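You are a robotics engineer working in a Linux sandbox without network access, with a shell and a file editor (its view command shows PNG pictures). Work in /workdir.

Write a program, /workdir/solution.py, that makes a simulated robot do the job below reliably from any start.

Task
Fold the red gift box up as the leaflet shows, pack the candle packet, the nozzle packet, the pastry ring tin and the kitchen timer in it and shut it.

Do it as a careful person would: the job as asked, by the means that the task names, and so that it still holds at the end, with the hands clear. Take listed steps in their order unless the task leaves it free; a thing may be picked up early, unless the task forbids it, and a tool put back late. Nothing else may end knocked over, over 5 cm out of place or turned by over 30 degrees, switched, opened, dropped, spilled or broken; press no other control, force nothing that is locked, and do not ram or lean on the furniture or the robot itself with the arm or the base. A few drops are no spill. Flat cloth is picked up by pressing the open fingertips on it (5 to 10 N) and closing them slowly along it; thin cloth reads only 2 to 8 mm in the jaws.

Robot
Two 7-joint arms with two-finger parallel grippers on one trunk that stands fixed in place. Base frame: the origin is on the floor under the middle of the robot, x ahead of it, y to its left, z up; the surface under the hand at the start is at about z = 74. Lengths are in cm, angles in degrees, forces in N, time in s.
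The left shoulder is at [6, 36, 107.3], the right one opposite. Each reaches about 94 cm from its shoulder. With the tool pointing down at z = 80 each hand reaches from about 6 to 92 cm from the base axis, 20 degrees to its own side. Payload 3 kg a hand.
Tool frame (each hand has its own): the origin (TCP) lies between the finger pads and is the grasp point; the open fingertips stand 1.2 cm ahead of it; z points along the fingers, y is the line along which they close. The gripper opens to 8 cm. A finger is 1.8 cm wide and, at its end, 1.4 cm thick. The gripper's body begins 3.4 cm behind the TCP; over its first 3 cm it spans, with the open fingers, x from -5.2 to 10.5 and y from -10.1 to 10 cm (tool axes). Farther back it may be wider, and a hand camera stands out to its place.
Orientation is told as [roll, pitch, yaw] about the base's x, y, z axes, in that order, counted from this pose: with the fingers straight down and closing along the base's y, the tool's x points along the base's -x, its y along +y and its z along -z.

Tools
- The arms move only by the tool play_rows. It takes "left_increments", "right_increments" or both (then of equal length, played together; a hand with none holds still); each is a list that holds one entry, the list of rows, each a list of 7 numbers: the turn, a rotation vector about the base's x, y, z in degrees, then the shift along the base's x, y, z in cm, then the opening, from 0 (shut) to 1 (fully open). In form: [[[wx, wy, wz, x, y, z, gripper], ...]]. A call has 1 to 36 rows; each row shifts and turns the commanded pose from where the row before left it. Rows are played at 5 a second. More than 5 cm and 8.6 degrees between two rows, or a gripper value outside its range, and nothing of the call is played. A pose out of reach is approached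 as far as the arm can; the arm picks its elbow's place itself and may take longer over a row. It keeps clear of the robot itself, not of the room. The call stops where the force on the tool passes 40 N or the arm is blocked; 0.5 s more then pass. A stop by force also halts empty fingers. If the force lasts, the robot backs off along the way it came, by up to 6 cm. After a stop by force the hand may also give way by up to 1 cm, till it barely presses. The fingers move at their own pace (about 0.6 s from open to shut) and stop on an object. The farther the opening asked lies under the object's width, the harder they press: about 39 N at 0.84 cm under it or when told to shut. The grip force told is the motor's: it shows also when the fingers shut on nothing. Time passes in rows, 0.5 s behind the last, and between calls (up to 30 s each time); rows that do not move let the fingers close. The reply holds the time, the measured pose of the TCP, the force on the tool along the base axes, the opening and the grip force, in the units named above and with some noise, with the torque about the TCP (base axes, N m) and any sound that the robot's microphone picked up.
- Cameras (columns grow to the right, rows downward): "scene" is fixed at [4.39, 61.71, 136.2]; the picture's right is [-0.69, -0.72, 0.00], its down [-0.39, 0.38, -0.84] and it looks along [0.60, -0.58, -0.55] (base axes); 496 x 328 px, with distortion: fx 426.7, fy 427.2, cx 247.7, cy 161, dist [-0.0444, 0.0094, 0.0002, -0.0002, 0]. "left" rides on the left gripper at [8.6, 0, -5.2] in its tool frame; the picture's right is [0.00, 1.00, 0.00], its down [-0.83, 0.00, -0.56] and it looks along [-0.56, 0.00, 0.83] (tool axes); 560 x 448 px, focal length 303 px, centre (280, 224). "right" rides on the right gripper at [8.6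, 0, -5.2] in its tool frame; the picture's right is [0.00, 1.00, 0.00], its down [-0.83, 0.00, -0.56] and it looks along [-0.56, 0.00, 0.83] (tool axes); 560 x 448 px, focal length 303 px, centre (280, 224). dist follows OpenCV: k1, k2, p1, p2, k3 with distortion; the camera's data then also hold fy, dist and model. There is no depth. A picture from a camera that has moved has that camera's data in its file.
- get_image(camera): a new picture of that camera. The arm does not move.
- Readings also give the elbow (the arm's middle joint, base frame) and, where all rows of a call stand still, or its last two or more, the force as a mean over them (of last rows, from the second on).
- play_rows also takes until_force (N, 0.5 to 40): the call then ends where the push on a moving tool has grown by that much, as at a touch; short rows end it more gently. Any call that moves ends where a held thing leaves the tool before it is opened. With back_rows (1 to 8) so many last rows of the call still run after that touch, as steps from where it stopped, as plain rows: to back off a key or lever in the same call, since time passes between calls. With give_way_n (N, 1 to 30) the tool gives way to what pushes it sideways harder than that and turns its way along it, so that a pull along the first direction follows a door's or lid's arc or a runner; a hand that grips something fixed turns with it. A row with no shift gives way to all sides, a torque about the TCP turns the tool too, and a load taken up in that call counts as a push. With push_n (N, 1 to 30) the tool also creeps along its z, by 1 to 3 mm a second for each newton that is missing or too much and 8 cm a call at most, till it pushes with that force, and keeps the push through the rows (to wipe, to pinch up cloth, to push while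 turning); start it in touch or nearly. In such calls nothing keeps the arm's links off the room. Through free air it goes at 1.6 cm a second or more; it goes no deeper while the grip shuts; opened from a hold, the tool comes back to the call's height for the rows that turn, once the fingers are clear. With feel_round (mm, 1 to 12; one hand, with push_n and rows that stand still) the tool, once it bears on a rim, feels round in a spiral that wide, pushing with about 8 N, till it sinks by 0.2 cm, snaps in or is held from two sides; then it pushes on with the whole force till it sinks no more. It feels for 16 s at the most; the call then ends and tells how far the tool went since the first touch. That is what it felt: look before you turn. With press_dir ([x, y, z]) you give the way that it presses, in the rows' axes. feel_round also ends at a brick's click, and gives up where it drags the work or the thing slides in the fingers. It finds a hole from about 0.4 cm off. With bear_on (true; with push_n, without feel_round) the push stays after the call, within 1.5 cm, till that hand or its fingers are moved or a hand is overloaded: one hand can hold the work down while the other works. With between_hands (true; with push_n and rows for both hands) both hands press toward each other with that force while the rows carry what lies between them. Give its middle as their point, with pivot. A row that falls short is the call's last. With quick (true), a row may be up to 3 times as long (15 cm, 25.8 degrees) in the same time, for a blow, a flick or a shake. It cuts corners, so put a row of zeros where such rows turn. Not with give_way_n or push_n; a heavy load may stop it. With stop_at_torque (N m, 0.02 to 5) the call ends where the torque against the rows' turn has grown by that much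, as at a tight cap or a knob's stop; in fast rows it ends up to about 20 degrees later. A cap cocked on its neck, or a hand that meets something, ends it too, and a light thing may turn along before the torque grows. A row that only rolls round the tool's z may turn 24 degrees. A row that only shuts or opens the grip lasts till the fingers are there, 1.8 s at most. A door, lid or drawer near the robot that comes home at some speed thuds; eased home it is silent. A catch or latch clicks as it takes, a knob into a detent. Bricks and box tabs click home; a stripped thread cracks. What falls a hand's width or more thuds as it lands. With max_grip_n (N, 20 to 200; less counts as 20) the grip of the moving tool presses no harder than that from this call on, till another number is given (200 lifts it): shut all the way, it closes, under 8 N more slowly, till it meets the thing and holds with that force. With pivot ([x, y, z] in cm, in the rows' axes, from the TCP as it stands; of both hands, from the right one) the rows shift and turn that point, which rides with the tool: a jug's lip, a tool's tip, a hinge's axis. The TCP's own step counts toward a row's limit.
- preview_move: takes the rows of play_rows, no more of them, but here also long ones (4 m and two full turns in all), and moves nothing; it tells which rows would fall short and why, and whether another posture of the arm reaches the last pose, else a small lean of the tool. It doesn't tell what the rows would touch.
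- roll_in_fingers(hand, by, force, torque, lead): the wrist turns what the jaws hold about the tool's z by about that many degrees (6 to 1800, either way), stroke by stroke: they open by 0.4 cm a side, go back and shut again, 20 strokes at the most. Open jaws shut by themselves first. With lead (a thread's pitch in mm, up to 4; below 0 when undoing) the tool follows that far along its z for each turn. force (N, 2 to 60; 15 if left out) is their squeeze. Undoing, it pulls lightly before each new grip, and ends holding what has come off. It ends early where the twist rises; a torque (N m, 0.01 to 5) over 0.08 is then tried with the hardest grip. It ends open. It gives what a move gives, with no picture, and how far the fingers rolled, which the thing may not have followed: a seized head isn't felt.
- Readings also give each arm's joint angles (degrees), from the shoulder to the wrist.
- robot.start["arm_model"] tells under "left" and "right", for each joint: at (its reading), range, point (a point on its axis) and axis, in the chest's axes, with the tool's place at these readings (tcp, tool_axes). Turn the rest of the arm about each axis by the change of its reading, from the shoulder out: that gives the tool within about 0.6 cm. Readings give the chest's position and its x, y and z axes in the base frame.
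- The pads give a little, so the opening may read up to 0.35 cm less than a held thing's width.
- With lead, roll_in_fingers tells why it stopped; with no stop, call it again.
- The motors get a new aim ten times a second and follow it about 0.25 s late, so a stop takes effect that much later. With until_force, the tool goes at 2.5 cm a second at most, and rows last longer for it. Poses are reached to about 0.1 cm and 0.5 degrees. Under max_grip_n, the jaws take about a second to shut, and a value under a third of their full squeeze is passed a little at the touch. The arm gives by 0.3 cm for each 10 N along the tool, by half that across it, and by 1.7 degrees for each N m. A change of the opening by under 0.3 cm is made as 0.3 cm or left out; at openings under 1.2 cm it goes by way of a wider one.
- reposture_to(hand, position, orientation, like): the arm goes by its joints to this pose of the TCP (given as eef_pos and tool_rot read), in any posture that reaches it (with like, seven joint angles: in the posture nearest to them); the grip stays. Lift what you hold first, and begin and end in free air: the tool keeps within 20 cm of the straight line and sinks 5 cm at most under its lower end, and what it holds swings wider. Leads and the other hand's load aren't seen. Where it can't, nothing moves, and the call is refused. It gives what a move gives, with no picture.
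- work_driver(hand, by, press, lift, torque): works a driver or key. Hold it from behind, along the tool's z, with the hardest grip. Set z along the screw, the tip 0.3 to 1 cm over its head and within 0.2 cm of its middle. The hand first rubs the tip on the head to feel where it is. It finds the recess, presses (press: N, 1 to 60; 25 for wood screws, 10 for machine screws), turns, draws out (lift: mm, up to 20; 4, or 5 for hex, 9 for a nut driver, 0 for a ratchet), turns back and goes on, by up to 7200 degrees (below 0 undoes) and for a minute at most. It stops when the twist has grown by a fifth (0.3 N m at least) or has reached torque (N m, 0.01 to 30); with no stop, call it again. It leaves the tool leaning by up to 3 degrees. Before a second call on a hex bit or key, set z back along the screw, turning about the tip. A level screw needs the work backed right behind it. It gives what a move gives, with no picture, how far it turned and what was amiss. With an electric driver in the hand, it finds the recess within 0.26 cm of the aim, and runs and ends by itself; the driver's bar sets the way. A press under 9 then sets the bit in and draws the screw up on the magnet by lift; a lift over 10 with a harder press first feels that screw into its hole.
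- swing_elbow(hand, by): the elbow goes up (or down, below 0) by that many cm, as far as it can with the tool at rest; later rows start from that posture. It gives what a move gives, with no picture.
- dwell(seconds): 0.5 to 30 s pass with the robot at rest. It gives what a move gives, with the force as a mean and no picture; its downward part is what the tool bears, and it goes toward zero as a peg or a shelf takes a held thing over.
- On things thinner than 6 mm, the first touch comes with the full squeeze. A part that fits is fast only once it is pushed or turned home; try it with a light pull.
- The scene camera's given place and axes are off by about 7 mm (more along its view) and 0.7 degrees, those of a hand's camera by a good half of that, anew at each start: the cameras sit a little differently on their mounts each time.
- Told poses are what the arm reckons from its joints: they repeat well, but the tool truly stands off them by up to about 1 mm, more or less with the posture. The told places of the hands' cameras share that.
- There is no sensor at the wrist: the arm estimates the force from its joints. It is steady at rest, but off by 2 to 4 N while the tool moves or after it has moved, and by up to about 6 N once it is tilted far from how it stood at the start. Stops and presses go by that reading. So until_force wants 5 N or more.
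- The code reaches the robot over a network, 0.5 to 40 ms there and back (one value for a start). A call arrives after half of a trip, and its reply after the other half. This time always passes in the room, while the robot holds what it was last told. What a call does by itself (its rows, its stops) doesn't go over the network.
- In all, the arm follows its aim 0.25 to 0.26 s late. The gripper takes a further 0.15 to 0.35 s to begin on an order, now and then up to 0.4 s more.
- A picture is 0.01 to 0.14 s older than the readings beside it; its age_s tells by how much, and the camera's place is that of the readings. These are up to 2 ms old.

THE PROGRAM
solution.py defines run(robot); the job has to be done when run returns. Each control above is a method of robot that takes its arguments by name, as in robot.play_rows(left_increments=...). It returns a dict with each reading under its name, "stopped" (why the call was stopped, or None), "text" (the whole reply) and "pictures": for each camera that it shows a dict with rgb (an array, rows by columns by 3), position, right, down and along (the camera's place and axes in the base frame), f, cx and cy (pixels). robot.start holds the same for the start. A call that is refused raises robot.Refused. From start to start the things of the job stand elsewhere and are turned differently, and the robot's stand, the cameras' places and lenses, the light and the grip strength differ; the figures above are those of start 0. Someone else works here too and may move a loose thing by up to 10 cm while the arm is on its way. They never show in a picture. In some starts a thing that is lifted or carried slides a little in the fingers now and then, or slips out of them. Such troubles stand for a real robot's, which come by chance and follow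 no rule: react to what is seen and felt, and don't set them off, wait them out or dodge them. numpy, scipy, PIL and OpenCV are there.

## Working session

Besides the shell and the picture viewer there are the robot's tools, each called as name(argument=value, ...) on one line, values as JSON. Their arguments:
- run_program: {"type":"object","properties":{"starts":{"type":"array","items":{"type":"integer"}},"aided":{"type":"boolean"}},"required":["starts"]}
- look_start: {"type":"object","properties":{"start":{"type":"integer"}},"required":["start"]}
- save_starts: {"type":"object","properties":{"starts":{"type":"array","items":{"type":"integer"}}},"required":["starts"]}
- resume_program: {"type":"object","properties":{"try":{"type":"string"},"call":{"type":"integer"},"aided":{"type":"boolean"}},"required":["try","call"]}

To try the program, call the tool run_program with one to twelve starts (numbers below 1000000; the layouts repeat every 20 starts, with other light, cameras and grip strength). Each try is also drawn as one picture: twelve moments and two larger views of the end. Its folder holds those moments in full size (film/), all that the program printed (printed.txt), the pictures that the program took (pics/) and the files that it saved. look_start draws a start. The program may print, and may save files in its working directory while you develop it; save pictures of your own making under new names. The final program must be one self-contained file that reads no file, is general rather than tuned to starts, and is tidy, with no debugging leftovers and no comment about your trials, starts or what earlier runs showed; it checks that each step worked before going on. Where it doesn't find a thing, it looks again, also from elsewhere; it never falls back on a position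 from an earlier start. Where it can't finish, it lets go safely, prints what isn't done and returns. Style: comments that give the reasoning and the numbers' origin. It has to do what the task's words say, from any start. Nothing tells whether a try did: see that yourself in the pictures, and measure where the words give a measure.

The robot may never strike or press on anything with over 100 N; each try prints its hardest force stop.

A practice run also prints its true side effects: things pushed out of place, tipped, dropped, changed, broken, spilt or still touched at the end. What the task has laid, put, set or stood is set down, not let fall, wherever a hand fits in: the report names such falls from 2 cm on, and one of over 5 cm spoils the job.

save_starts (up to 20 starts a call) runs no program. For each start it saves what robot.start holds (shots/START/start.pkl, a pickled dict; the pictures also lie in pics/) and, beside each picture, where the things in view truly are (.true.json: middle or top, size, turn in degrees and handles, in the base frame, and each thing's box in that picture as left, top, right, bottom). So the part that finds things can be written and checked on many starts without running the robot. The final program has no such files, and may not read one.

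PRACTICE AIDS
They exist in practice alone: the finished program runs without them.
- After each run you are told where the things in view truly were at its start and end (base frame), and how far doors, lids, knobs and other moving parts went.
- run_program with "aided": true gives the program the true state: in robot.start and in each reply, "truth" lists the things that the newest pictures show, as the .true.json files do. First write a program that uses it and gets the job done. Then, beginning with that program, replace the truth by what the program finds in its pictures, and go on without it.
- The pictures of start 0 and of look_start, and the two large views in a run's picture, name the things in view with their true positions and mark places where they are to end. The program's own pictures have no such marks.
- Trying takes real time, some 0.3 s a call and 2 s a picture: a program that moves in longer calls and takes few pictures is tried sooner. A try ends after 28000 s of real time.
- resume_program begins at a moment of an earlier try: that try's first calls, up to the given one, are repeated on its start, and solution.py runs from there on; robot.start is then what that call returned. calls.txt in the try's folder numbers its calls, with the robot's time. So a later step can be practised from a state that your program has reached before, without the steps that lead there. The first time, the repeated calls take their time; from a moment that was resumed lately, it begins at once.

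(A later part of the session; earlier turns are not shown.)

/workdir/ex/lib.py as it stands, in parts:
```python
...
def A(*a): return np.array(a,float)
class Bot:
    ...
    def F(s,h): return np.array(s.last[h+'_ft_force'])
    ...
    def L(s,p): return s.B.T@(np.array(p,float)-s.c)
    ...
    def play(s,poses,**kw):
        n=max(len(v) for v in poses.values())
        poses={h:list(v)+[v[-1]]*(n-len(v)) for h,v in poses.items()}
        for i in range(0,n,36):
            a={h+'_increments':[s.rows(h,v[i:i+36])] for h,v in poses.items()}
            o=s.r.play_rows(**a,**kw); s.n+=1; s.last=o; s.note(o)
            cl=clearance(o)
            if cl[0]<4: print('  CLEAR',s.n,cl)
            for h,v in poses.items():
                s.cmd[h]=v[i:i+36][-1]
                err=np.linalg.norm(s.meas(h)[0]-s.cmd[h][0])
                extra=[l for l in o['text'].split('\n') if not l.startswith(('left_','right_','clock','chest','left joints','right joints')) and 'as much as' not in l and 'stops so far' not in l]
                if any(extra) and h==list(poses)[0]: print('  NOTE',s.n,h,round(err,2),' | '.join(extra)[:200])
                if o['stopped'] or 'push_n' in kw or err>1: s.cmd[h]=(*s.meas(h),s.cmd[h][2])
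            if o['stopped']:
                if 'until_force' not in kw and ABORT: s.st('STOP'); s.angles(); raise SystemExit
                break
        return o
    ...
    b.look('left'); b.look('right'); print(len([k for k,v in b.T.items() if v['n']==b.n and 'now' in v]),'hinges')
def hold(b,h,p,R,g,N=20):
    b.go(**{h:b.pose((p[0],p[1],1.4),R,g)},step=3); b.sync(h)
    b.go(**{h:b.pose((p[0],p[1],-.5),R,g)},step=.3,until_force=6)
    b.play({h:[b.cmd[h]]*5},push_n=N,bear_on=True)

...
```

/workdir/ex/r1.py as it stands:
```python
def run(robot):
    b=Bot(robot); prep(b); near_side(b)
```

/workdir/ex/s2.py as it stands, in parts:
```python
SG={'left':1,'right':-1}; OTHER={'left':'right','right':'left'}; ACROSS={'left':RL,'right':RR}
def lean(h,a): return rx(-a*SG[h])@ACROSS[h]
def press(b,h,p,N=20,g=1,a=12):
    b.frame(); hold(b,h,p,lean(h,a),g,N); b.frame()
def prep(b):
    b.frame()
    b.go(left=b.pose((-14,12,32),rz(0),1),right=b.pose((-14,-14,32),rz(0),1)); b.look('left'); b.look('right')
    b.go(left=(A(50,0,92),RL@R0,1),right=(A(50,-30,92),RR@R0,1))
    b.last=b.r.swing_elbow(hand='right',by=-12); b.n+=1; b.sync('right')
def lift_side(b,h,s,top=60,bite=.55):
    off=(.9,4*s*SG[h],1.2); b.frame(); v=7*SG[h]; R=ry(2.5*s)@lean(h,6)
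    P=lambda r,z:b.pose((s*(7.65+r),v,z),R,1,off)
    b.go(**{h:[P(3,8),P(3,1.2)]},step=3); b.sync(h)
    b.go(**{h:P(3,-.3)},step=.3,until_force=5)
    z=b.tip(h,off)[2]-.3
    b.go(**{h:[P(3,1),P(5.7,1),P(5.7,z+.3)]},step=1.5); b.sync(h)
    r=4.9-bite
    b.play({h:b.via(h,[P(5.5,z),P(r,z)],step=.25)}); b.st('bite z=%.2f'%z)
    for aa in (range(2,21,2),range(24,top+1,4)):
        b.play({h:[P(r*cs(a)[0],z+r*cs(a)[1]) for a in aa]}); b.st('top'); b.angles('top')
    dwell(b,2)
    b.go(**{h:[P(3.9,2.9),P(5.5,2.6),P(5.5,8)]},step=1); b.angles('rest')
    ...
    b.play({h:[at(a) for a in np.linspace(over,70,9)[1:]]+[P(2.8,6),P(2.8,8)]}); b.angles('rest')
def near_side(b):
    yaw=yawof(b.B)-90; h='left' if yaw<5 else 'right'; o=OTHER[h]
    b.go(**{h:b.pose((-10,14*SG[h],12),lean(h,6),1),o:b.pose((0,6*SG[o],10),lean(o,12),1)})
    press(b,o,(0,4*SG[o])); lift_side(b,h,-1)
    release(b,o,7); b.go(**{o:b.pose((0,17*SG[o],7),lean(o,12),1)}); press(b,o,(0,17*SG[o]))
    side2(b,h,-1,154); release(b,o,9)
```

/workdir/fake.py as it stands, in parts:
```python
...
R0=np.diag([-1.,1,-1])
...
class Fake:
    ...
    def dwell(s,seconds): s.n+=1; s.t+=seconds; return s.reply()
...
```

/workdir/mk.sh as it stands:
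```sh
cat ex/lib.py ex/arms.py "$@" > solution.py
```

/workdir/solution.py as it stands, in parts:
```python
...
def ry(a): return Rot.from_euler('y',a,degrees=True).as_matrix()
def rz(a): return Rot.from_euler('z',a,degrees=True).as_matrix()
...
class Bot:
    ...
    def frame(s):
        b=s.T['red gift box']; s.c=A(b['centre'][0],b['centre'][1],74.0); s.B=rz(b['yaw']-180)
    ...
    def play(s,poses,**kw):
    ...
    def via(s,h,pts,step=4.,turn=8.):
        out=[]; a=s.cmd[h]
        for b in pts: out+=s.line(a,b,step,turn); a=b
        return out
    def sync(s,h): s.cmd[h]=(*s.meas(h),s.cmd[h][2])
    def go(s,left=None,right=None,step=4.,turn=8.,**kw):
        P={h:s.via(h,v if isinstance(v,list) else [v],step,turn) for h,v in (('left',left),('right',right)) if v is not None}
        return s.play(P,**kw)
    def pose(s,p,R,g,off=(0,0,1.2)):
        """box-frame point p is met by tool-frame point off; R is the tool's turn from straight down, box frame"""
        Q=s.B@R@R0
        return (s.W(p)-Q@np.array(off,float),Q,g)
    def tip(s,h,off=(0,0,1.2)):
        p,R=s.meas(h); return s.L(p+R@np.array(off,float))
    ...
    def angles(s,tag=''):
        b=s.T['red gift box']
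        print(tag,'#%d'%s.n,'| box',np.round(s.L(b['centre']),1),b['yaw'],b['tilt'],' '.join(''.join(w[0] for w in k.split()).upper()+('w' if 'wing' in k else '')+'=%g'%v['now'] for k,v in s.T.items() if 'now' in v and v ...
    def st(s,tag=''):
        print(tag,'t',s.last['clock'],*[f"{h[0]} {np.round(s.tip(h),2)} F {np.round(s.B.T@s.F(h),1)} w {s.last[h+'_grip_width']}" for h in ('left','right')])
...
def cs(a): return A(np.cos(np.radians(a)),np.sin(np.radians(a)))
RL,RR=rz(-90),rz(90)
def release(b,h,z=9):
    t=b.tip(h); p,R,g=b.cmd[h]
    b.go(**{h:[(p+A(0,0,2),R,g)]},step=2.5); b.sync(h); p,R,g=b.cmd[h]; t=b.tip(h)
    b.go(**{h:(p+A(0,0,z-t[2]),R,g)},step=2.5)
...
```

```bash
cd /workdir
python - <<'EOF'
s=open('/workdir/ex/s2.py').read()
a=s.index('def lift_side'); c=s.index('def near_side')
s=s[:a]+'''def lift_side(b,h,s,top=58,bite=.7):
    off=(0,4*s*SG[h],1.2); b.frame(); v=6.6*SG[h]; R=ry(2.5*s)@lean(h,0)
    P=lambda r,z:b.pose((s*(7.65+r),v,z),R,1,off)
    b.go(**{h:[P(5.6,8),P(5.6,.9)]},step=3); b.sync(h)
    b.go(**{h:P(5.6,-.4)},step=.3,until_force=5); b.sync(h)
    z=b.tip(h,off)[2]-.08
    r=4.9-bite
    b.play({h:b.via(h,[P(5.3,z),P(r,z)],step=.25)}); b.st('bite z=%.2f'%z)
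    for aa in (range(2,21,2),range(24,top+1,4)):
        b.play({h:[P(4.9*cs(a)[0]-bite*np.interp(a,[20,50],[1,.5]),z+4.9*cs(a)[1]) for a in aa]}); b.st('top'); b.angles('top')
    dwell(b,2)
    b.go(**{h:[P(3.9,3.4),P(5.5,3.0),P(5.5,8)]},step=1); b.angles('rest')
def side2(b,h,s,over,a0=30):
    off=(0,4*s*SG[h],1.2); b.frame(); v=-4*SG[h]; R=lean(h,0)
    P=lambda r,z:b.pose((s*(7.65+r),v,z),R,1,off)
    def at(a):
        c,n=cs(a)
        if a<=85: return P(4.9*c+.15*n,.15+4.9*n-.9)
        return P(4.0*c+.15*n,.15+4.0*n-.15*c)
    z0=4.9*cs(a0)[1]-.75
    b.go(**{h:[P(5.6,8),P(5.6,z0)]},step=3); b.sync(h)
    b.play({h:b.via(h,[at(a0)],step=.5)+[at(a) for a in np.linspace(a0,90,12)]}); b.st(); b.angles('90')
    b.play({h:[at(a) for a in np.linspace(90,over,12)[1:]]}); dwell(b,5); b.st(); b.angles('over %d'%over)
    b.play({h:[at(a) for a in np.linspace(over,70,9)[1:]]+[P(2.8,6),P(2.8,8)]}); b.angles('rest')
'''+s[c:].replace('lean(h,6)','lean(h,0)')
s=s.replace('a=12):','a=15):').replace('lean(o,12)','lean(o,15)')
open('/workdir/ex/s2.py','w').write(s)
EOF
sh mk.sh ex/s2.py ex/r1.py && python fake.py solution.py 9 | cut -c1-160 | grep -v '#'| grep -v ' t '
```

```text
== start 9
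calls 29 time 49
```

run_program(starts=[9], aided=true)

```text
start 9: the program ran to its end; ended at 54 s after 29 calls; force stops 0; side effects: none; picture: runs/029_start9/film.png
truly, at the start (base frame, cm): red gift box middle [51.3, -20.3, 74.1], turned 175.0 degrees; candle packet middle [52.9, 28.6, 75.4], turned -85.0 degrees; red gift box inside top [51.3, -20.5, 74.3], turned 175.0 degrees; nozzle packet middle [46.8, 14.3, 75.4], turned -80.0 degrees; pastry ring tin middle [45.2, 27.7, 75.4], turned -173.0 degrees; kitchen timer middle [54.5, 15.2, 75.4], turned -173.0 degrees; white goods tray middle [50.0, 21.2, 74.6], turned -173.0 degrees; red gift box right side middle [41.2, -19.4, 74.1], turned to -0.0 degrees (shut 90.0, open 0.0); red gift box back wall middle [50.4, -30.9, 74.1], turned to -0.0 degrees (shut 90.0, open 0.0); red gift box left side middle [61.4, -21.2, 74.1], turned to -0.0 degrees (shut 90.0, open 0.0); red gift box front wall middle [52.2, -9.7, 74.1], turned to -0.0 degrees (shut 90.0, open 0.0); red gift box right back ear middle [40.3, -30.0, 74.1], turned to 0.0 degrees (shut 90.0, open 0.0); red gift box wall top middle [52.5, -6.9, 74.1], turned to -0.0 degrees (shut 90.0, open 0.0); red gift box right front ear middle [42.2, -8.7, 74.1], turned to -0.0 degrees (shut 90.0, open 0.0); red gift box left back ear middle [60.5, -31.7, 74.1], turned to 0.0 degrees (shut 90.0, open 0.0); red gift box left front ear middle [62.3, -10.5, 74.1], turned to -0.0 degrees (shut 90.0, open 0.0)
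truly, at the end (base frame, cm): red gift box middle [51.7, -20.3, 74.2], turned 174.0 degrees; candle packet middle [52.9, 28.6, 75.4], turned -85.0 degrees; red gift box inside top [51.6, -20.4, 74.3], turned 174.0 degrees; nozzle packet middle [46.8, 14.3, 75.4], turned -80.0 degrees; pastry ring tin middle [45.2, 27.7, 75.4], turned -173.0 degrees; kitchen timer middle [54.5, 15.2, 75.4], turned -173.0 degrees; red gift box right side middle [41.6, -19.1, 74.2], turned to 0.6 degrees (shut 90.0, open 0.0); red gift box lid middle [49.3, -40.9, 74.1], turned to 0.0 degrees (shut 90.0, open 0.0); red gift box right back ear middle [40.4, -29.6, 74.2], turned to 0.0 degrees (shut 90.0, open 0.0); red gift box back wall middle [50.5, -30.8, 74.2], turned to -0.0 degrees (shut 90.0, open 0.0); red gift box left lid wing middle [58.3, -42.2, 74.2], turned to 0.0 degrees (shut 90.0, open 0.0); red gift box right lid wing middle [40.3, -40.2, 74.2], turned to 0.0 degrees (shut 90.0, open 0.0); red gift box left back ear middle [60.5, -31.9, 74.2], turned to 0.0 degrees (shut 90.0, open 0.0); red gift box lid flap middle [48.3, -50.4, 74.2], turned to 0.0 degrees (shut 90.0, open 0.0); red gift box right front ear middle [42.8, -8.5, 74.2], turned to 0.0 degrees (shut 90.0, open 0.0); red gift box front wall middle [52.8, -9.7, 74.2], turned to 0.0 degrees (shut 90.0, open 0.0)
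truly, parts that move: red gift box right side turns from 90 (shut) to 0 (open) degrees: -0 at the start, -0 to 0.6 on the way, 0.6 at the end; red gift box back wall turns from 90 (shut) to 0 (open) degrees: -0 at the start, -0 to -0 on the way, -0 at the end; red gift box left side turns from 90 (shut) to 0 (open) degrees: -0 at the start, -0 to -0 on the way, 0 at the end; red gift box front wall turns from 90 (shut) to 0 (open) degrees: -0 at the start, -0 to -0 on the way, 0 at the end; red gift box right back ear turns from 90 (shut) to 0 (open) degrees: 0 at the start, 0 to 0 on the way, 0 at the end; red gift box wall top turns from 90 (shut) to 0 (open) degrees: -0 at the start, -0 to -0 on the way, 0 at the end; red gift box right front ear turns from 90 (shut) to 0 (open) degrees: -0 at the start, -0 to -0 on the way, 0 at the end; red gift box left back ear turns from 90 (shut) to 0 (open) degrees: 0 at the start, 0 to 0 on the way, 0 at the end
bite z=-0.12 t 18.9 l [-8.49  6.57  0.09] F [-17.    2.5   7.4] w 7.99 r [ 0.04 -3.91  0.52] F [-1.  -6.5 19.5] w 7.99
top t 21.4 l [-7.5   6.66  1.74] F [-0.4 -1.5  0.2] w 7.99 r [ 0.2  -3.86  0.53] F [ 2.6 -4.  17.7] w 7.95
top #13 | box [0.4 0.  0.1] 174.0 0 RS=0.6
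top t 23.7 l [-6.05  6.64  4.09] F [ 0.8 -1.8 -0.5] w 7.99 r [ 0.19 -3.85  0.53] F [ 2.3 -3.9 18. ] w 7.95
top #14 | box [0.4 0.  0.1] 174.0 0 RS=0.6
rest #16 | box [0.4 0.  0.1] 174.0 0 RS=0.6
 t 41.2 l [-3.79 -3.99  4.12] F [ 0.8 -1.9  0.6] w 7.99 r [  0.03 -17.03   0.51] F [-1.8 -4.5 18.4] w 7.99
90 #24 | box [0.  0.  0.2] 174.0 0 RS=0.6
 t 49.4 l [-0.11 -3.99  2.06] F [ 0.4 -0.8  2.3] w 7.99 r [  0.04 -17.02   0.51] F [-1.8 -4.6 20.7] w 7.99
over 154 #26 | box [0.  0.  0.2] 174.0 0 RS=0.6
rest #27 | box [0.  0.  0.2] 174.0 0 RS=0.6
```

```bash
cd /workdir && python - <<'EOF'
s=open('/workdir/ex/lib.py').read()
a=s.index('def hold'); c=s.index('def cs(')
s=s[:a]+'''def hold(b,h,p,R,g,N=24):
    b.go(**{h:b.pose((p[0],p[1],1.4),R,g)},step=3); b.sync(h)
    b.go(**{h:b.pose((p[0],p[1],-.5),R,g)},step=.3,until_force=6); b.sync(h)
    q,Q,g=b.cmd[h]; dz=(N-b.F(h)[2])*.03
    b.play({h:[(q-A(0,0,dz*k/3),Q,g) for k in (1,2,3)]})

'''+s[c:]
s=s.replace("or err>1:","or err>1.6:")
open('/workdir/ex/lib.py','w').write(s)
s=open('/workdir/ex/s2.py').read()
a=s.index('def lift_side'); c=s.index('def side2')
s=s[:a]+'''def lift_side(b,h,s,top=58,bite=.6,tilt=22):
    off=(0,4*s*SG[h],1.2); b.frame(); v=6*SG[h]; name='right side' if s<0 else 'left side'
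    P=lambda r,z,t=2.5:b.pose((s*(7.65+r),v,z),ry(t*s)@lean(h,0),1,off)
    b.go(**{h:[P(3,8),P(3,1.2)]},step=3); b.sync(h)
    b.go(**{h:P(3,-.3)},step=.3,until_force=5)
    z=b.tip(h,off)[2]-.34
    b.go(**{h:[P(3,1),P(5.25,1),P(5.25,z+.3)]},step=1.5); b.sync(h)
    def pr(): print('   %s%s=%s'%(np.round(b.tip(h,off)[[0,2]],2),np.round(b.F(h)[[0,2]],1),b.T[name]['now']),np.round(b.L(b.T['red gift box']['centre'])[0],1),b.F(OTHER[h]))
    b.play({h:b.via(h,[P(5.2,z),P(4.9-bite,z)],step=.25)}); pr()
    for aa in ((1.5,3,4.5,6),(8,10,12,14),(17,20,23,26),range(30,top+1,4)):
        b.play({h:[P(4.9*cs(a)[0]-bite,z+4.9*cs(a)[1]*np.interp(a,[15,50],[1,.8]),np.clip(2*a-2,2.5,tilt)) for a in aa]}); pr()
    dwell(b,2)
    b.go(**{h:[P(3.7,2.6,tilt),P(5.3,1.8,tilt),P(5.5,8)]},step=1); b.angles('rest')
'''+s[c:]
s=s.replace('N=20,g=1,a=15','N=24,g=1,a=22').replace('lean(o,15)','lean(o,22)').replace('press(b,o,(0,4*SG[o]))','press(b,o,(0,2.5*SG[o]))').replace('press(b,o,(0,17*SG[o]))','press(b,o,(0,15*SG[o]))').replace('b.pose((0,17*SG[o],7)','b.pose((0,15*SG[o],7)').replace('v=-4*SG[h]','v=-5*SG[h]')
open('/workdir/ex/s2.py','w').write(s)
EOF
sh mk.sh ex/s2.py ex/r1.py && python fake.py solution.py 9 0 11 18 8| cut -c1-160 | grep -v '#'| grep -v '=.*\['
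```

```text
== start 9
  CLEAR 10 (3.9, 8, 8)
  CLEAR 11 (3.6, 8, 8)
  CLEAR 12 (3.8, 8, 8)
  CLEAR 13 (3.5, 8, 8)
  CLEAR 21 (3.9, 8, 8)
 t 38.9 l [-3.8  -5.    4.15] F [0. 0. 0.] w 8.0 r [  0.   -15.    -0.68] F [0. 0. 0.] w 8.0
  CLEAR 28 (3.2, 8, 8)
 t 46.6 l [-0.12 -5.    2.04] F [0. 0. 0.] w 8.0 r [  0.   -15.    -0.68] F [0. 0. 0.] w 8.0
calls 32 time 51
== start 0
  CLEAR 10 (3.9, 8, 8)
  CLEAR 11 (3.6, 8, 8)
  CLEAR 12 (3.8, 8, 8)
  CLEAR 13 (3.5, 8, 8)
  CLEAR 21 (3.9, 8, 8)
 t 39.9 l [-4.27 -4.56  4.2 ] F [0. 0. 0.] w 8.0 r [  0.   -15.    -0.68] F [0. 0. 0.] w 8.0
 t 47.6 l [-22.23   9.37   3.14] F [0. 0. 0.] w 8.0 r [  0.   -15.    -0.68] F [0. 0. 0.] w 8.0Traceback (most recent call last):
  File "/workdir/fake.py", line 72, in <module>
    f=Fake(i); print('== start',i); G['run'](f); f.report()
                                    ~~~~~~~~^^^
  File "<string>", line 174, in run
  File "<string>", line 172, in near_side
  File "<string>", line 166, in side2
  File "<string>", line 38, in play
  File "/workdir/fake.py", line 53, in play_rows
    assert np.linalg.norm(r[3:6])<=5.001 and np.linalg.norm(r[:3])<=8.601 and 0<=r[6]<=1,(s.n,r)
           ^^^^^^^^^^^^^^^^^^^^^^^^^^^^^^^^^^^^^^^^^^^^^^^^^^^^^^^^^^^^^^^^^^^^^^^^^^^^^
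AssertionError: (30, array([ -0.37,  -0.65,  10.36,  21.69, -14.36,  -0.49,   1.  ]))
```

run_program(starts=[9], aided=true)

```text
start 9: the program ran to its end; ended at 57 s after 32 calls; force stops 0; side effects: none; picture: runs/030_start9/film.png
truly, at the start (base frame, cm): red gift box middle [51.3, -20.3, 74.1], turned 175.0 degrees; candle packet middle [52.9, 28.6, 75.4], turned -85.0 degrees; red gift box inside top [51.3, -20.5, 74.3], turned 175.0 degrees; nozzle packet middle [46.8, 14.3, 75.4], turned -80.0 degrees; pastry ring tin middle [45.2, 27.7, 75.4], turned -173.0 degrees; kitchen timer middle [54.5, 15.2, 75.4], turned -173.0 degrees; white goods tray middle [50.0, 21.2, 74.6], turned -173.0 degrees; red gift box right side middle [41.2, -19.4, 74.1], turned to -0.0 degrees (shut 90.0, open 0.0); red gift box back wall middle [50.4, -30.9, 74.1], turned to -0.0 degrees (shut 90.0, open 0.0); red gift box left side middle [61.4, -21.2, 74.1], turned to -0.0 degrees (shut 90.0, open 0.0); red gift box front wall middle [52.2, -9.7, 74.1], turned to -0.0 degrees (shut 90.0, open 0.0); red gift box right back ear middle [40.3, -30.0, 74.1], turned to 0.0 degrees (shut 90.0, open 0.0); red gift box wall top middle [52.5, -6.9, 74.1], turned to -0.0 degrees (shut 90.0, open 0.0); red gift box right front ear middle [42.2, -8.7, 74.1], turned to -0.0 degrees (shut 90.0, open 0.0); red gift box left back ear middle [60.5, -31.7, 74.1], turned to 0.0 degrees (shut 90.0, open 0.0); red gift box left front ear middle [62.3, -10.5, 74.1], turned to -0.0 degrees (shut 90.0, open 0.0)
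truly, at the end (base frame, cm): red gift box middle [51.8, -20.5, 74.2], turned 174.0 degrees; candle packet middle [52.9, 28.6, 75.4], turned -85.0 degrees; red gift box inside top [51.8, -20.6, 74.3], turned 174.0 degrees; nozzle packet middle [46.8, 14.3, 75.4], turned -80.0 degrees; pastry ring tin middle [45.2, 27.7, 75.4], turned -173.0 degrees; kitchen timer middle [54.5, 15.2, 75.4], turned -173.0 degrees; red gift box right side middle [41.8, -19.3, 74.2], turned to 0.2 degrees (shut 90.0, open 0.0); red gift box right back ear middle [40.6, -29.8, 74.2], turned to 0.0 degrees (shut 90.0, open 0.0); red gift box back wall middle [50.6, -31.0, 74.2], turned to -0.0 degrees (shut 90.0, open 0.0); red gift box lid middle [49.5, -41.1, 74.1], turned to 0.0 degrees (shut 90.0, open 0.0); red gift box left lid wing middle [58.5, -42.4, 74.2], turned to 0.0 degrees (shut 90.0, open 0.0); red gift box right lid wing middle [40.4, -40.4, 74.2], turned to 0.1 degrees (shut 90.0, open 0.0); red gift box left back ear middle [60.7, -32.1, 74.2], turned to 0.0 degrees (shut 90.0, open 0.0); red gift box lid flap middle [48.4, -50.6, 74.2], turned to 0.0 degrees (shut 90.0, open 0.0); red gift box right front ear middle [43.0, -8.7, 74.2], turned to 0.0 degrees (shut 90.0, open 0.0); red gift box front wall middle [53.0, -9.9, 74.2], turned to 0.0 degrees (shut 90.0, open 0.0)
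truly, parts that move: red gift box right side turns from 90 (shut) to 0 (open) degrees: -0 at the start, -0 to 0.2 on the way, 0.2 at the end; red gift box back wall turns from 90 (shut) to 0 (open) degrees: -0 at the start, -0 to -0 on the way, -0 at the end; red gift box left side turns from 90 (shut) to 0 (open) degrees: -0 at the start, -0 to -0 on the way, 0 at the end; red gift box front wall turns from 90 (shut) to 0 (open) degrees: -0 at the start, -0 to -0 on the way, 0 at the end; red gift box right back ear turns from 90 (shut) to 0 (open) degrees: 0 at the start, 0 to 0 on the way, 0 at the end; red gift box wall top turns from 90 (shut) to 0 (open) degrees: -0 at the start, -0 to -0 on the way, -0 at the end; red gift box right front ear turns from 90 (shut) to 0 (open) degrees: -0 at the start, -0 to -0 on the way, 0 at the end; red gift box left back ear turns from 90 (shut) to 0 (open) degrees: 0 at the start, 0 to 0 on the way, 0 at the end
  CLEAR 10 (3.6, 8, 8)
  CLEAR 11 (3.4, 8, 8)
  CLEAR 12 (3.6, 8, 8)
  CLEAR 13 (3.3, 8, 8)
   [-11.91   0.03][-1.5  1.5]=-0.0 0.5 [ 0.6 -1.5  1.8]
  CLEAR 14 (3.6, 8, 8)
   [-11.87   0.41][ 0.7 -0.6]=0.2 0.5 [ 0.6 -1.3  1.2]
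   [-11.78   1.15][ 0.9 -0.2]=0.2 0.5 [ 0.7 -1.2  1.1]
   [-11.44   1.94][ 1.6 -1.1]=0.2 0.5 [ 0.  -1.4  1.7]
   [-9.66  3.21][0.2 1.2]=0.2 0.5 [ 0.4 -1.3  1.3]
rest #19 | box [ 0.5 -0.2  0.1] 174.0 0 
  CLEAR 21 (3.9, 8, 8)
 t 44.6 l [-3.77 -4.93  4.09] F [-0.4 -2.1  2. ] w 7.99 r [  0.02 -14.95   0.63] F [-2.1 -2.  19.4] w 7.99
90 #27 | box [0.  0.  0.2] 174.0 0 
  CLEAR 28 (3.0, 8, 8)
 t 52.8 l [-0.19 -4.95  2.01] F [-0.8 -3.4  3.2] w 7.99 r [  0.02 -14.95   0.63] F [-2.1 -2.4 19.3] w 7.99
over 154 #29 | box [0.  0.  0.2] 174.0 0 
rest #30 | box [0.  0.  0.2] 174.0 0
```

```bash
cd /workdir && python - <<'EOF'
s=open('/workdir/ex/lib.py').read()
s=s.replace("dz=(N-b.F(h)[2])*.03","dz=(N-b.F(h)[2])*.036").replace("if cl[0]<4","if cl[0]<2.5")
open('/workdir/ex/lib.py','w').write(s)
s=open('/workdir/ex/s2.py').read()
s=s.replace("P(5.25,z+.3)]},step=1.5); b.sync(h)\n","P(5.25,z+.3)]},step=1.5); b.sync(h)\n    press(b,OTHER[h],(0,-2.5*SG[h]))\n").replace("press(b,o,(0,2.5*SG[o])); ","")
open('/workdir/ex/s2.py','w').write(s)
EOF
sh mk.sh ex/s2.py ex/r1.py && python fake.py solution.py 9 | cut -c1-160 | grep -v '#'| grep -v '=.*\['
```

```text
== start 9
 t 38.9 l [-3.8  -5.    4.15] F [0. 0. 0.] w 8.0 r [  0.   -15.    -0.82] F [0. 0. 0.] w 8.0
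 t 46.6 l [-0.12 -5.    2.04] F [0. 0. 0.] w 8.0 r [  0.   -15.    -0.82] F [0. 0. 0.] w 8.0
calls 32 time 51
```

run_program(starts=[9], aided=true)

```text
start 9: the program ran to its end; ended at 55 s after 32 calls; force stops 0; side effects: none; picture: runs/031_start9/film.png
truly, at the start (base frame, cm): red gift box middle [51.3, -20.3, 74.1], turned 175.0 degrees; candle packet middle [52.9, 28.6, 75.4], turned -85.0 degrees; red gift box inside top [51.3, -20.5, 74.3], turned 175.0 degrees; nozzle packet middle [46.8, 14.3, 75.4], turned -80.0 degrees; pastry ring tin middle [45.2, 27.7, 75.4], turned -173.0 degrees; kitchen timer middle [54.5, 15.2, 75.4], turned -173.0 degrees; white goods tray middle [50.0, 21.2, 74.6], turned -173.0 degrees; red gift box right side middle [41.2, -19.4, 74.1], turned to -0.0 degrees (shut 90.0, open 0.0); red gift box back wall middle [50.4, -30.9, 74.1], turned to -0.0 degrees (shut 90.0, open 0.0); red gift box left side middle [61.4, -21.2, 74.1], turned to -0.0 degrees (shut 90.0, open 0.0); red gift box front wall middle [52.2, -9.7, 74.1], turned to -0.0 degrees (shut 90.0, open 0.0); red gift box right back ear middle [40.3, -30.0, 74.1], turned to 0.0 degrees (shut 90.0, open 0.0); red gift box wall top middle [52.5, -6.9, 74.1], turned to -0.0 degrees (shut 90.0, open 0.0); red gift box right front ear middle [42.2, -8.7, 74.1], turned to -0.0 degrees (shut 90.0, open 0.0); red gift box left back ear middle [60.5, -31.7, 74.1], turned to 0.0 degrees (shut 90.0, open 0.0); red gift box left front ear middle [62.3, -10.5, 74.1], turned to -0.0 degrees (shut 90.0, open 0.0)
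truly, at the end (base frame, cm): red gift box middle [51.6, -20.5, 74.2], turned 174.0 degrees; candle packet middle [52.9, 28.6, 75.4], turned -85.0 degrees; red gift box inside top [51.6, -20.7, 74.3], turned 174.0 degrees; nozzle packet middle [46.8, 14.3, 75.4], turned -80.0 degrees; pastry ring tin middle [45.2, 27.7, 75.4], turned -173.0 degrees; kitchen timer middle [54.5, 15.2, 75.4], turned -173.0 degrees; red gift box right side middle [43.7, -19.7, 76.6], turned to 84.2 degrees (shut 90.0, open 0.0); red gift box right back ear middle [42.3, -30.2, 76.5], turned to -7.5 degrees (shut 90.0, open 0.0); red gift box back wall middle [50.5, -31.1, 74.2], turned to -0.0 degrees (shut 90.0, open 0.0); red gift box lid middle [49.4, -41.1, 74.1], turned to 0.0 degrees (shut 90.0, open 0.0); red gift box right lid wing middle [40.3, -40.5, 74.2], turned to 0.1 degrees (shut 90.0, open 0.0); red gift box left lid wing middle [58.4, -42.4, 74.2], turned to 0.1 degrees (shut 90.0, open 0.0); red gift box left back ear middle [60.5, -32.1, 74.2], turned to 0.1 degrees (shut 90.0, open 0.0); red gift box right front ear middle [44.5, -9.0, 76.6], turned to -7.2 degrees (shut 90.0, open 0.0); red gift box lid flap middle [48.4, -50.7, 74.2], turned to 0.0 degrees (shut 90.0, open 0.0); red gift box front wall middle [52.7, -9.9, 74.1], turned to 0.0 degrees (shut 90.0, open 0.0)
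truly, parts that move: red gift box right side turns from 90 (shut) to 0 (open) degrees: -0 at the start, -0 to 145.8 on the way, 84.2 at the end; red gift box back wall turns from 90 (shut) to 0 (open) degrees: -0 at the start, -0 to -0 on the way, -0 at the end; red gift box left side turns from 90 (shut) to 0 (open) degrees: -0 at the start, -0 to -0 on the way, 0 at the end; red gift box front wall turns from 90 (shut) to 0 (open) degrees: -0 at the start, -0 to -0 on the way, 0 at the end; red gift box right back ear turns from 90 (shut) to 0 (open) degrees: 0 at the start, -21.7 to 0 on the way, -7.5 at the end; red gift box wall top turns from 90 (shut) to 0 (open) degrees: -0 at the start, -0 to -0 on the way, -0 at the end; red gift box right front ear turns from 90 (shut) to 0 (open) degrees: -0 at the start, -7.2 to 0.1 on the way, -7.2 at the end; red gift box left back ear turns from 90 (shut) to 0 (open) degrees: 0 at the start, 0 to 0.1 on the way, 0.1 at the end
   [-12.46  -0.01][-13.    3.6]=0.1 0.1 [ 0.5 -2.8 19.4]
   [-12.21   0.36][-5.4 -0.6]=4.5 0.2 [ 2.9 -3.1 18.4]
   [-12.08   0.99][-3.4 -1. ]=11.7 0.3 [ 4.4 -2.6 17.7]
   [-11.82   1.84][-6.6 -1.3]=22.0 0.3 [ 4.3 -3.1 18.1]
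   [-9.89  3.3 ][-4.8 -0.8]=54.5 0.3 [ 4.5 -3.  18.3]
rest #19 | box [ 0.3 -0.1  0.1] 174.0 0 RS=27.6
 t 42.7 l [-3.82 -4.99  4.4 ] F [-3.1  1.3  7.3] w 7.99 r [  0.08 -14.95   0.62] F [-1.8 -2.5 23.1] w 7.99
90 #27 | box [0.  0.  0.1] 174.0 0 RS=88.9
 t 50.9 l [-0.22 -5.07  2.51] F [-3.   1.1  9.7] w 7.99 r [  0.12 -14.96   0.62] F [-0.3 -2.5 22.5] w 7.99
over 154 #29 | box [0.1 0.  0.1] 174.0 0 RS=145.8 RBE=-21.7
rest #30 | box [0.1 0.  0.2] 174.0 0 RS=84.2 RBE=-7.5 RFE=-7.2
```

```bash
cd /workdir
cat >> ex/s2.py <<'EOF'
def carry(b,h,s,c,yaw=0):
    b.frame(); R=ACROSS[h]
    b.go(**{h:[b.pose((s*7.8,0,8),R,.5),b.pose((s*7.8,0,2.6),R,.5)]},step=3); b.sync(h)
    b.play({h:[b.pose((s*7.65,0,2.6),R,0)]},max_grip_n=20); b.angles('pinched')
    b.c=A(c[0],c[1],74); b.B=rz(yaw)
    b.go(**{h:b.pose((s*7.65,0,2.65),R,0)},step=1.5,turn=3); b.angles('carried')
    b.play({h:[b.pose((s*7.65,0,2.65),R,.4)]}); b.go(**{h:b.pose((s*7.65,0,9),R,.4)}); b.angles('let go')
def far_side(b):
    b.frame(); b.go(left=b.pose((3,5,9),lean('left',22),.75),right=b.pose((8,-8,9),RR,1))
    lift_side(b,'right',1,hu=2.9,hg=.75)
    release(b,'left',9); b.go(left=b.pose((0,16.5,9),lean('left',22),1)); press(b,'left',(0,16.5))
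    side2(b,'right',1,158)
def ear(b,h,s,f,over,z=3.5,r=3.9):
    R=ACROSS[h]; Q=R@R0; ex,ey=Q[:2,0],Q[:2,1]; b.frame()
    def P(a,zz=z,gap=0):
        c,n=cs(a); d=A(-s*n,f*c); nrm=A(s*c,f*n)
        corner=.93*np.tanh(4*nrm@ex)*ex+1.7*np.tanh(4*nrm@ey)*ey
        reach=.93*abs(nrm@ex)+1.7*abs(nrm@ey)
        p=A(s*7.65,f*7.82)+(r+.5*corner@d)*d+(.15+reach+gap)*nrm
        return b.pose((p[0],p[1],zz),R,0)
    b.go(**{h:[P(-8,8,1.2),P(-8,z,1.2)]},step=3); b.sync(h)
    b.play({h:[P(a) for a in np.linspace(-5,over,20)]}); dwell(b,5); b.angles('ear over %d'%over)
    b.play({h:[P(a) for a in np.linspace(over,72,8)[1:]]+[P(72,5.5),P(72,8)]}); b.angles('ear rest')
def ears(b):
    ear(b,'right',1,-1,145); ear(b,'right',-1,-1,152)
    b.go(right=b.pose((0,-17,8),lean('right',22),1)); release(b,'left',8); press(b,'right',(0,-17))
    b.go(left=b.pose((0,16.3,8),RL,0))
    ear(b,'left',1,1,145); ear(b,'left',-1,1,152)
EOF
sed -i 's/def lift_side(b,h,s,top=58,bite=.6,tilt=22)/def lift_side(b,h,s,top=58,bite=.6,tilt=22,hu=0,hg=1)/; s/press(b,OTHER\[h\],(0,-2.5\*SG\[h\]))/press(b,OTHER[h],(hu,-2.5*SG[h]),g=hg)/' ex/s2.py
sed -i "s/b.sync(h)\n    b.go/&/; s/    def pr(): print('   %s%s=%s'/    def pr(): V and print('   %s%s=%s'/" ex/s2.py; echo "V=True" >> ex/s2.py
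cat > ex/r2.py <<'EOF'
def run(robot):
    b=Bot(robot); b.frame()
    b.go(left=b.pose((0,20,12),lean('left',10),.75)); b.go(right=b.pose((-7,-4,9),RR,.5))
    carry(b,'right',-1,(53,-23)); far_side(b); ears(b)
EOF
cat > ex/r3.py <<'EOF'
def run(robot):
    b=Bot(robot); prep(b); near_side(b)
    b.go(left=b.pose((0,20,12),lean('left',10),.75)); b.go(right=b.pose((-7,-4,9),RR,.5))
    carry(b,'right',-1,(53,-23)); b.T['red gift box'].update(centre=[53,-23,74],yaw=180); far_side(b); ears(b)
EOF
sh mk.sh ex/s2.py ex/r3.py && python fake.py solution.py 9 | cut -c1-160 | grep -v '#'| grep -v '=.*\['; sh mk.sh ex/s2.py ex/r2.py
```

```text
== start 9
 t 38.9 l [-3.8  -5.    4.15] F [0. 0. 0.] w 8.0 r [  0.   -15.    -0.82] F [0. 0. 0.] w 8.0
 t 46.6 l [-0.12 -5.    2.04] F [0. 0. 0.] w 8.0 r [  0.   -15.    -0.82] F [0. 0. 0.] w 8.0
 t 92.7 l [-0.   16.5  -0.82] F [0. 0. 0.] w 8.0 r [3.8  5.   4.15] F [0. 0. 0.] w 8.0
 t 100.4 l [-0.   16.5  -0.82] F [0. 0. 0.] w 8.0 r [-0.01  5.    1.79] F [0. 0. 0.] w 8.0
calls 87 time 166
```

resume_program(try="031_start9", call=32, aided=true)

```text
start 9: the program ran to its end; ended at 178 s after 55 calls; force stops 0; side effects: gift lid is still touched; picture: runs/032_start9/film.png
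truly, at the start (base frame, cm): red gift box middle [51.3, -20.3, 74.1], turned 175.0 degrees; candle packet middle [52.9, 28.6, 75.4], turned -85.0 degrees; red gift box inside top [51.3, -20.5, 74.3], turned 175.0 degrees; nozzle packet middle [46.8, 14.3, 75.4], turned -80.0 degrees; pastry ring tin middle [45.2, 27.7, 75.4], turned -173.0 degrees; kitchen timer middle [54.5, 15.2, 75.4], turned -173.0 degrees; white goods tray middle [50.0, 21.2, 74.6], turned -173.0 degrees; red gift box right side middle [41.2, -19.4, 74.1], turned to -0.0 degrees (shut 90.0, open 0.0); red gift box back wall middle [50.4, -30.9, 74.1], turned to -0.0 degrees (shut 90.0, open 0.0); red gift box left side middle [61.4, -21.2, 74.1], turned to -0.0 degrees (shut 90.0, open 0.0); red gift box front wall middle [52.2, -9.7, 74.1], turned to -0.0 degrees (shut 90.0, open 0.0); red gift box right back ear middle [40.3, -30.0, 74.1], turned to 0.0 degrees (shut 90.0, open 0.0); red gift box wall top middle [52.5, -6.9, 74.1], turned to -0.0 degrees (shut 90.0, open 0.0); red gift box right front ear middle [42.2, -8.7, 74.1], turned to -0.0 degrees (shut 90.0, open 0.0); red gift box left back ear middle [60.5, -31.7, 74.1], turned to 0.0 degrees (shut 90.0, open 0.0); red gift box left front ear middle [62.3, -10.5, 74.1], turned to -0.0 degrees (shut 90.0, open 0.0)
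truly, at the end (base frame, cm): red gift box middle [53.6, -23.1, 74.2], turned -180.0 degrees; candle packet middle [52.9, 28.6, 75.4], turned -85.0 degrees; red gift box inside top [53.6, -23.3, 74.3], turned -180.0 degrees; nozzle packet middle [46.8, 14.3, 75.4], turned -80.0 degrees; pastry ring tin middle [45.2, 27.7, 75.4], turned -173.0 degrees; kitchen timer middle [54.5, 15.2, 75.4], turned -173.0 degrees; red gift box lid middle [53.7, -43.8, 74.1], turned to 0.0 degrees (shut 90.0, open 0.0); red gift box right front ear middle [48.4, -15.0, 77.1], turned to 83.5 degrees (shut 90.0, open 0.0); red gift box back wall middle [53.6, -33.7, 74.1], turned to -0.0 degrees (shut 90.0, open 0.0); red gift box right lid wing middle [44.6, -44.2, 74.2], turned to 0.1 degrees (shut 90.0, open 0.0); red gift box left lid wing middle [62.7, -44.1, 74.2], turned to 0.1 degrees (shut 90.0, open 0.0); red gift box front wall middle [53.6, -12.5, 74.2], turned to 0.0 degrees (shut 90.0, open 0.0); red gift box wall top middle [53.6, -9.7, 74.2], turned to -0.1 degrees (shut 90.0, open 0.0); red gift box right back ear middle [48.3, -31.0, 77.0], turned to 87.9 degrees (shut 90.0, open 0.0); red gift box inner wall middle [53.6, -6.9, 74.2], turned to 0.1 degrees (shut 90.0, open 0.0); red gift box left back ear middle [63.7, -33.7, 74.2], turned to 0.2 degrees (shut 90.0, open 0.0)
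truly, parts that move: red gift box right side turns from 90 (shut) to 0 (open) degrees: -0 at the start, -0 to 145.8 on the way, 83.1 at the end; red gift box back wall turns from 90 (shut) to 0 (open) degrees: -0 at the start, -0.1 to -0 on the way, -0 at the end; red gift box left side turns from 90 (shut) to 0 (open) degrees: -0 at the start, -0 to 6 on the way, 0.7 at the end; red gift box front wall turns from 90 (shut) to 0 (open) degrees: -0 at the start, -0 to -0 on the way, 0 at the end; red gift box right back ear turns from 90 (shut) to 0 (open) degrees: 0 at the start, -21.7 to 151.6 on the way, 87.9 at the end; red gift box wall top turns from 90 (shut) to 0 (open) degrees: -0 at the start, -0.1 to -0 on the way, -0.1 at the end; red gift box right front ear turns from 90 (shut) to 0 (open) degrees: -0 at the start, -7.2 to 145 on the way, 83.5 at the end; red gift box left back ear turns from 90 (shut) to 0 (open) degrees: 0 at the start, 0 to 0.2 on the way, 0.2 at the end
pinched #4 | box [0.  0.  0.1] 174.0 0 RS=90.1 RBE=-7.5 RFE=-7.2
carried #5 | box [ 0.  -0.1  0.2] 180.0 0 RS=89.7 RBE=-7.5 RFE=-7.2
let go #7 | box [ 0.  -0.1  0.2] 180.0 0 RS=84.2 RBE=-7.5 RFE=-7.2
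   [12.24  0.1 ][7.6 0.7]=0.1 -0.2 [-3.8  1.9 16.7]
   [12.1   0.63][ 6.3 -0.2]=6.0 -0.2 [-4.   0.6 16.3]
   [11.76  1.21][-1.3  2.2]=0.7 -0.2 [-4.1  1.6 17.2]
   [11.43  2.1 ][-1.  2.]=0.7 -0.2 [-3.5  1.4 16.4]
   [9.58 3.39][-1.   0.9]=0.7 -0.2 [-3.4  1.  16.5]
rest #21 | box [-0.2  0.   0.1] 179.0 0 RS=84.1 RBE=-7.5 RFE=-7.2 LS=0.7
 t 100.3 l [ 0.07 16.51  0.63] F [-1.   2.2 17.4] w 7.99 r [3.81 5.02 4.16] F [ 0.1 -0.2 -0.2] w 7.99
90 #29 | box [0.  0.  0.2] 179.0 0 RS=84.1 RBE=-7.5 RFE=-7.2 LS=0.7
 t 108.5 l [ 0.07 16.51  0.63] F [-1.   2.1 17.2] w 7.99 r [-0.03  5.    1.79] F [-1.3 -0.2  0.5] w 7.99
over 158 #31 | box [0.  0.  0.2] 179.0 0 RS=84.1 RBE=-7.5 RFE=-7.2 LS=0.7
rest #32 | box [0.  0.  0.2] 179.0 0 RS=84.1 RBE=-7.5 RFE=-7.2 LS=0.7
ear over 145 #35 | box [ 0.  -0.1  0.2] 179.0 0 RS=84.1 RBE=-7.5 RFE=-7.2 LS=0.7
ear rest #36 | box [ 0.  -0.1  0.2] 179.0 0 RFE=-7.2 LS=0.7
ear over 152 #39 | box [0.7 0.1 0.2] -180.0 0 RS=80.7 RBE=151.1 RFE=-7.2 LFE=0.5 LS=0.7
ear rest #40 | box [0.7 0.1 0.2] -180.0 0 RS=78 RBE=87.9 RFE=-7.2 LFE=0.5
ear over 145 #50 | box [0.  0.  0.2] -180.0 0 RBE=87.9 LFE=0.5 LS=0.7
ear rest #51 | box [0.  0.  0.2] -180.0 0 RBE=87.9 LFE=0.5
ear over 152 #54 | box [ 0.2 -0.   0.2] -180.0 0 RS=83.1 RBE=87.9 RFE=143.9
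ear rest #55 | box [ 0.2 -0.   0.2] -180.0 0 RBE=87.9 RFE=83.5
```

```bash
cd /workdir && python - <<'EOF'
s=open('/workdir/ex/s2.py').read()
a=s.index('def lift_side'); c=s.index('def side2')
s=s[:a]+'''def lift_side(b,h,s,top=56,bite=.7,hu=0,hg=1):
    off=(0,4*s*SG[h],1.2); b.frame(); v=6*SG[h]; name='right side' if s<0 else 'left side'
    P=lambda r,z,t=2.6:b.pose((s*(7.65+r),v,z),ry(t*s)@lean(h,0),1,off)
    b.go(**{h:[P(3,8,0),P(3,1.2,0)]},step=3); b.sync(h)
    b.go(**{h:P(3,-.3,0)},step=.3,until_force=5); z=b.tip(h,off)[2]
    b.go(**{h:P(3,z-.25,0)}); z1=b.tip(h)[2]; print('touch',z,z1,b.F(h)); z=z1-.3-.06
    b.go(**{h:[P(3,1),P(5.25,1),P(5.25,z+.3)]},step=1.5); b.sync(h)
    press(b,OTHER[h],(hu,-2.5*SG[h]),g=hg,N=28)
    def pr(): V and print('   %s%s=%s'%(np.round(b.tip(h,off)[[0,2]],2),np.round(b.F(h)[[0,2]],1),b.T[name]['now']),np.round(b.L(b.T['red gift box']['centre'])[0],1),b.F(OTHER[h]))
    b.play({h:b.via(h,[P(5.2,z),P(4.9-bite,z)],step=.25)}); pr()
    for aa in ((2,4,7,10,14,18,22,26),range(30,top+1,5)):
        b.play({h:[P(4.9*cs(a)[0]-bite*np.interp(a,[25,55],[1,.5]),z+4.9*cs(a)[1]) for a in aa]}); pr()
    dwell(b,2)
    b.go(**{h:[P(3.9,3.4),P(5.5,3.0),P(5.5,8)]},step=1); b.angles('rest')
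'''+s[c:]
open('/workdir/ex/s2.py','w').write(s)
EOF
cat > ex/r2.py <<'EOF'
def run(robot):
    b=Bot(robot); b.frame(); far_side(b); ears(b)
EOF
sh mk.sh ex/s2.py ex/r2.py; sed -n 38,41p runs/032*/calls.txt
```

```text
38 63.2 s play_rows
39 64.1 s play_rows
40 65.7 s play_rows
41 67.0 s play_rows
```

resume_program(try="032_start9", call=39, aided=true)

```text
start 9: the program ran to its end; ended at 174 s after 47 calls; force stops 0; side effects: gift lid is still touched; picture: runs/033_start9/film.png
truly, at the start (base frame, cm): red gift box middle [51.3, -20.3, 74.1], turned 175.0 degrees; candle packet middle [52.9, 28.6, 75.4], turned -85.0 degrees; red gift box inside top [51.3, -20.5, 74.3], turned 175.0 degrees; nozzle packet middle [46.8, 14.3, 75.4], turned -80.0 degrees; pastry ring tin middle [45.2, 27.7, 75.4], turned -173.0 degrees; kitchen timer middle [54.5, 15.2, 75.4], turned -173.0 degrees; white goods tray middle [50.0, 21.2, 74.6], turned -173.0 degrees; red gift box right side middle [41.2, -19.4, 74.1], turned to -0.0 degrees (shut 90.0, open 0.0); red gift box back wall middle [50.4, -30.9, 74.1], turned to -0.0 degrees (shut 90.0, open 0.0); red gift box left side middle [61.4, -21.2, 74.1], turned to -0.0 degrees (shut 90.0, open 0.0); red gift box front wall middle [52.2, -9.7, 74.1], turned to -0.0 degrees (shut 90.0, open 0.0); red gift box right back ear middle [40.3, -30.0, 74.1], turned to 0.0 degrees (shut 90.0, open 0.0); red gift box wall top middle [52.5, -6.9, 74.1], turned to -0.0 degrees (shut 90.0, open 0.0); red gift box right front ear middle [42.2, -8.7, 74.1], turned to -0.0 degrees (shut 90.0, open 0.0); red gift box left back ear middle [60.5, -31.7, 74.1], turned to 0.0 degrees (shut 90.0, open 0.0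); red gift box left front ear middle [62.3, -10.5, 74.1], turned to -0.0 degrees (shut 90.0, open 0.0)
truly, at the end (base frame, cm): red gift box middle [53.4, -23.0, 74.2], turned 179.0 degrees; candle packet middle [52.9, 28.6, 75.4], turned -85.0 degrees; red gift box inside top [53.4, -23.1, 74.3], turned 179.0 degrees; pastry ring tin middle [45.2, 27.7, 75.4], turned -173.0 degrees; kitchen timer middle [54.5, 15.2, 75.4], turned -173.0 degrees; red gift box lid middle [53.2, -43.7, 74.1], turned to 0.0 degrees (shut 90.0, open 0.0); red gift box right front ear middle [48.4, -14.8, 77.0], turned to 83.7 degrees (shut 90.0, open 0.0); red gift box back wall middle [53.3, -33.6, 74.1], turned to -0.0 degrees (shut 90.0, open 0.0); red gift box left lid wing middle [62.3, -44.1, 74.2], turned to 0.1 degrees (shut 90.0, open 0.0); red gift box right lid wing middle [44.1, -43.9, 74.2], turned to 0.1 degrees (shut 90.0, open 0.0); red gift box front wall middle [53.5, -12.3, 74.2], turned to 0.0 degrees (shut 90.0, open 0.0); red gift box wall top middle [53.5, -9.5, 74.2], turned to -0.1 degrees (shut 90.0, open 0.0); red gift box right back ear middle [48.1, -30.9, 77.0], turned to 86.6 degrees (shut 90.0, open 0.0); red gift box inner wall middle [53.6, -6.8, 74.2], turned to 0.1 degrees (shut 90.0, open 0.0); red gift box left back ear middle [63.4, -33.6, 74.2], turned to 0.2 degrees (shut 90.0, open 0.0); red gift box right side middle [45.4, -22.9, 76.6], turned to 81.6 degrees (shut 90.0, open 0.0)
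truly, parts that move: red gift box right side turns from 90 (shut) to 0 (open) degrees: -0 at the start, -0 to 90.1 on the way, 81.6 at the end; red gift box back wall turns from 90 (shut) to 0 (open) degrees: -0 at the start, -0.2 to -0 on the way, -0 at the end; red gift box left side turns from 90 (shut) to 0 (open) degrees: -0 at the start, -0 to 0.1 on the way, 0.1 at the end; red gift box front wall turns from 90 (shut) to 0 (open) degrees: -0 at the start, -0 to -0 on the way, 0 at the end; red gift box right back ear turns from 90 (shut) to 0 (open) degrees: 0 at the start, -7.5 to 150 on the way, 86.6 at the end; red gift box wall top turns from 90 (shut) to 0 (open) degrees: -0 at the start, -0.1 to -0 on the way, -0.1 at the end; red gift box right front ear turns from 90 (shut) to 0 (open) degrees: -0 at the start, -7.2 to 144.9 on the way, 83.7 at the end; red gift box left back ear turns from 90 (shut) to 0 (open) degrees: 0 at the start, 0 to 0.2 on the way, 0.2 at the end
touch 0.3500073108106534 0.3400073108106625 [-1.4 -3.5  5.8]
   [12.08  0.09][7.3 0.2]=0.1 -0.3 [-4.4  2.2 16.7]
   [11.29  2.15][-0.6  1.2]=0.1 -0.3 [-2.3  2.6 15. ]
   [10.03  3.94][ 0.  -0.3]=0.1 -0.3 [-2.5  2.7 15. ]
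rest #13 | box [-0.3  0.   0.1] 179.0 0 RS=84.1 RBE=-7.5 RFE=-7.2
 t 97.1 l [-0.02 16.42  0.59] F [-3.3  1.5 18.6] w 7.99 r [3.88 4.93 4.12] F [ 0.7  0.2 -0.4] w 7.99
90 #21 | box [0.  0.  0.2] 179.0 0 RS=84.1 RBE=-7.5 RFE=-7.2
 t 105.3 l [-0.02 16.41  0.59] F [-3.4  1.3 18.8] w 7.99 r [0.02 4.97 1.81] F [-1.2 -0.2  0. ] w 7.99
over 158 #23 | box [0.  0.  0.2] 179.0 0 RS=84.1 RBE=-7.5 RFE=-7.2
rest #24 | box [0.  0.  0.2] 179.0 0 RS=84.1 RBE=-7.5 RFE=-7.2
ear over 145 #27 | box [0.  0.  0.2] 179.0 0 RS=84.1 RBE=-7.5 RFE=-7.2
ear rest #28 | box [0.  0.  0.2] 179.0 0 RFE=-7.2
ear over 152 #31 | box [0.5 0.  0.2] 180.0 0 RS=81.3 RBE=149.3 RFE=-7.2 LFE=0.6
ear rest #32 | box [0.5 0.  0.2] 180.0 0 RS=79.3 RBE=86.6 RFE=-7.2 LFE=0.6
ear over 145 #42 | box [0.  0.  0.2] 180.0 0 RBE=86.6 LFE=0.6
ear rest #43 | box [0.  0.  0.2] 180.0 0 RBE=86.6 LFE=0.6
ear over 152 #46 | box [ 0.1 -0.1  0.2] 179.0 0 RS=84.2 RBE=86.6 RFE=144.3
ear rest #47 | box [ 0.1 -0.1  0.2] 179.0 0 RBE=86.6 RFE=83.7
```

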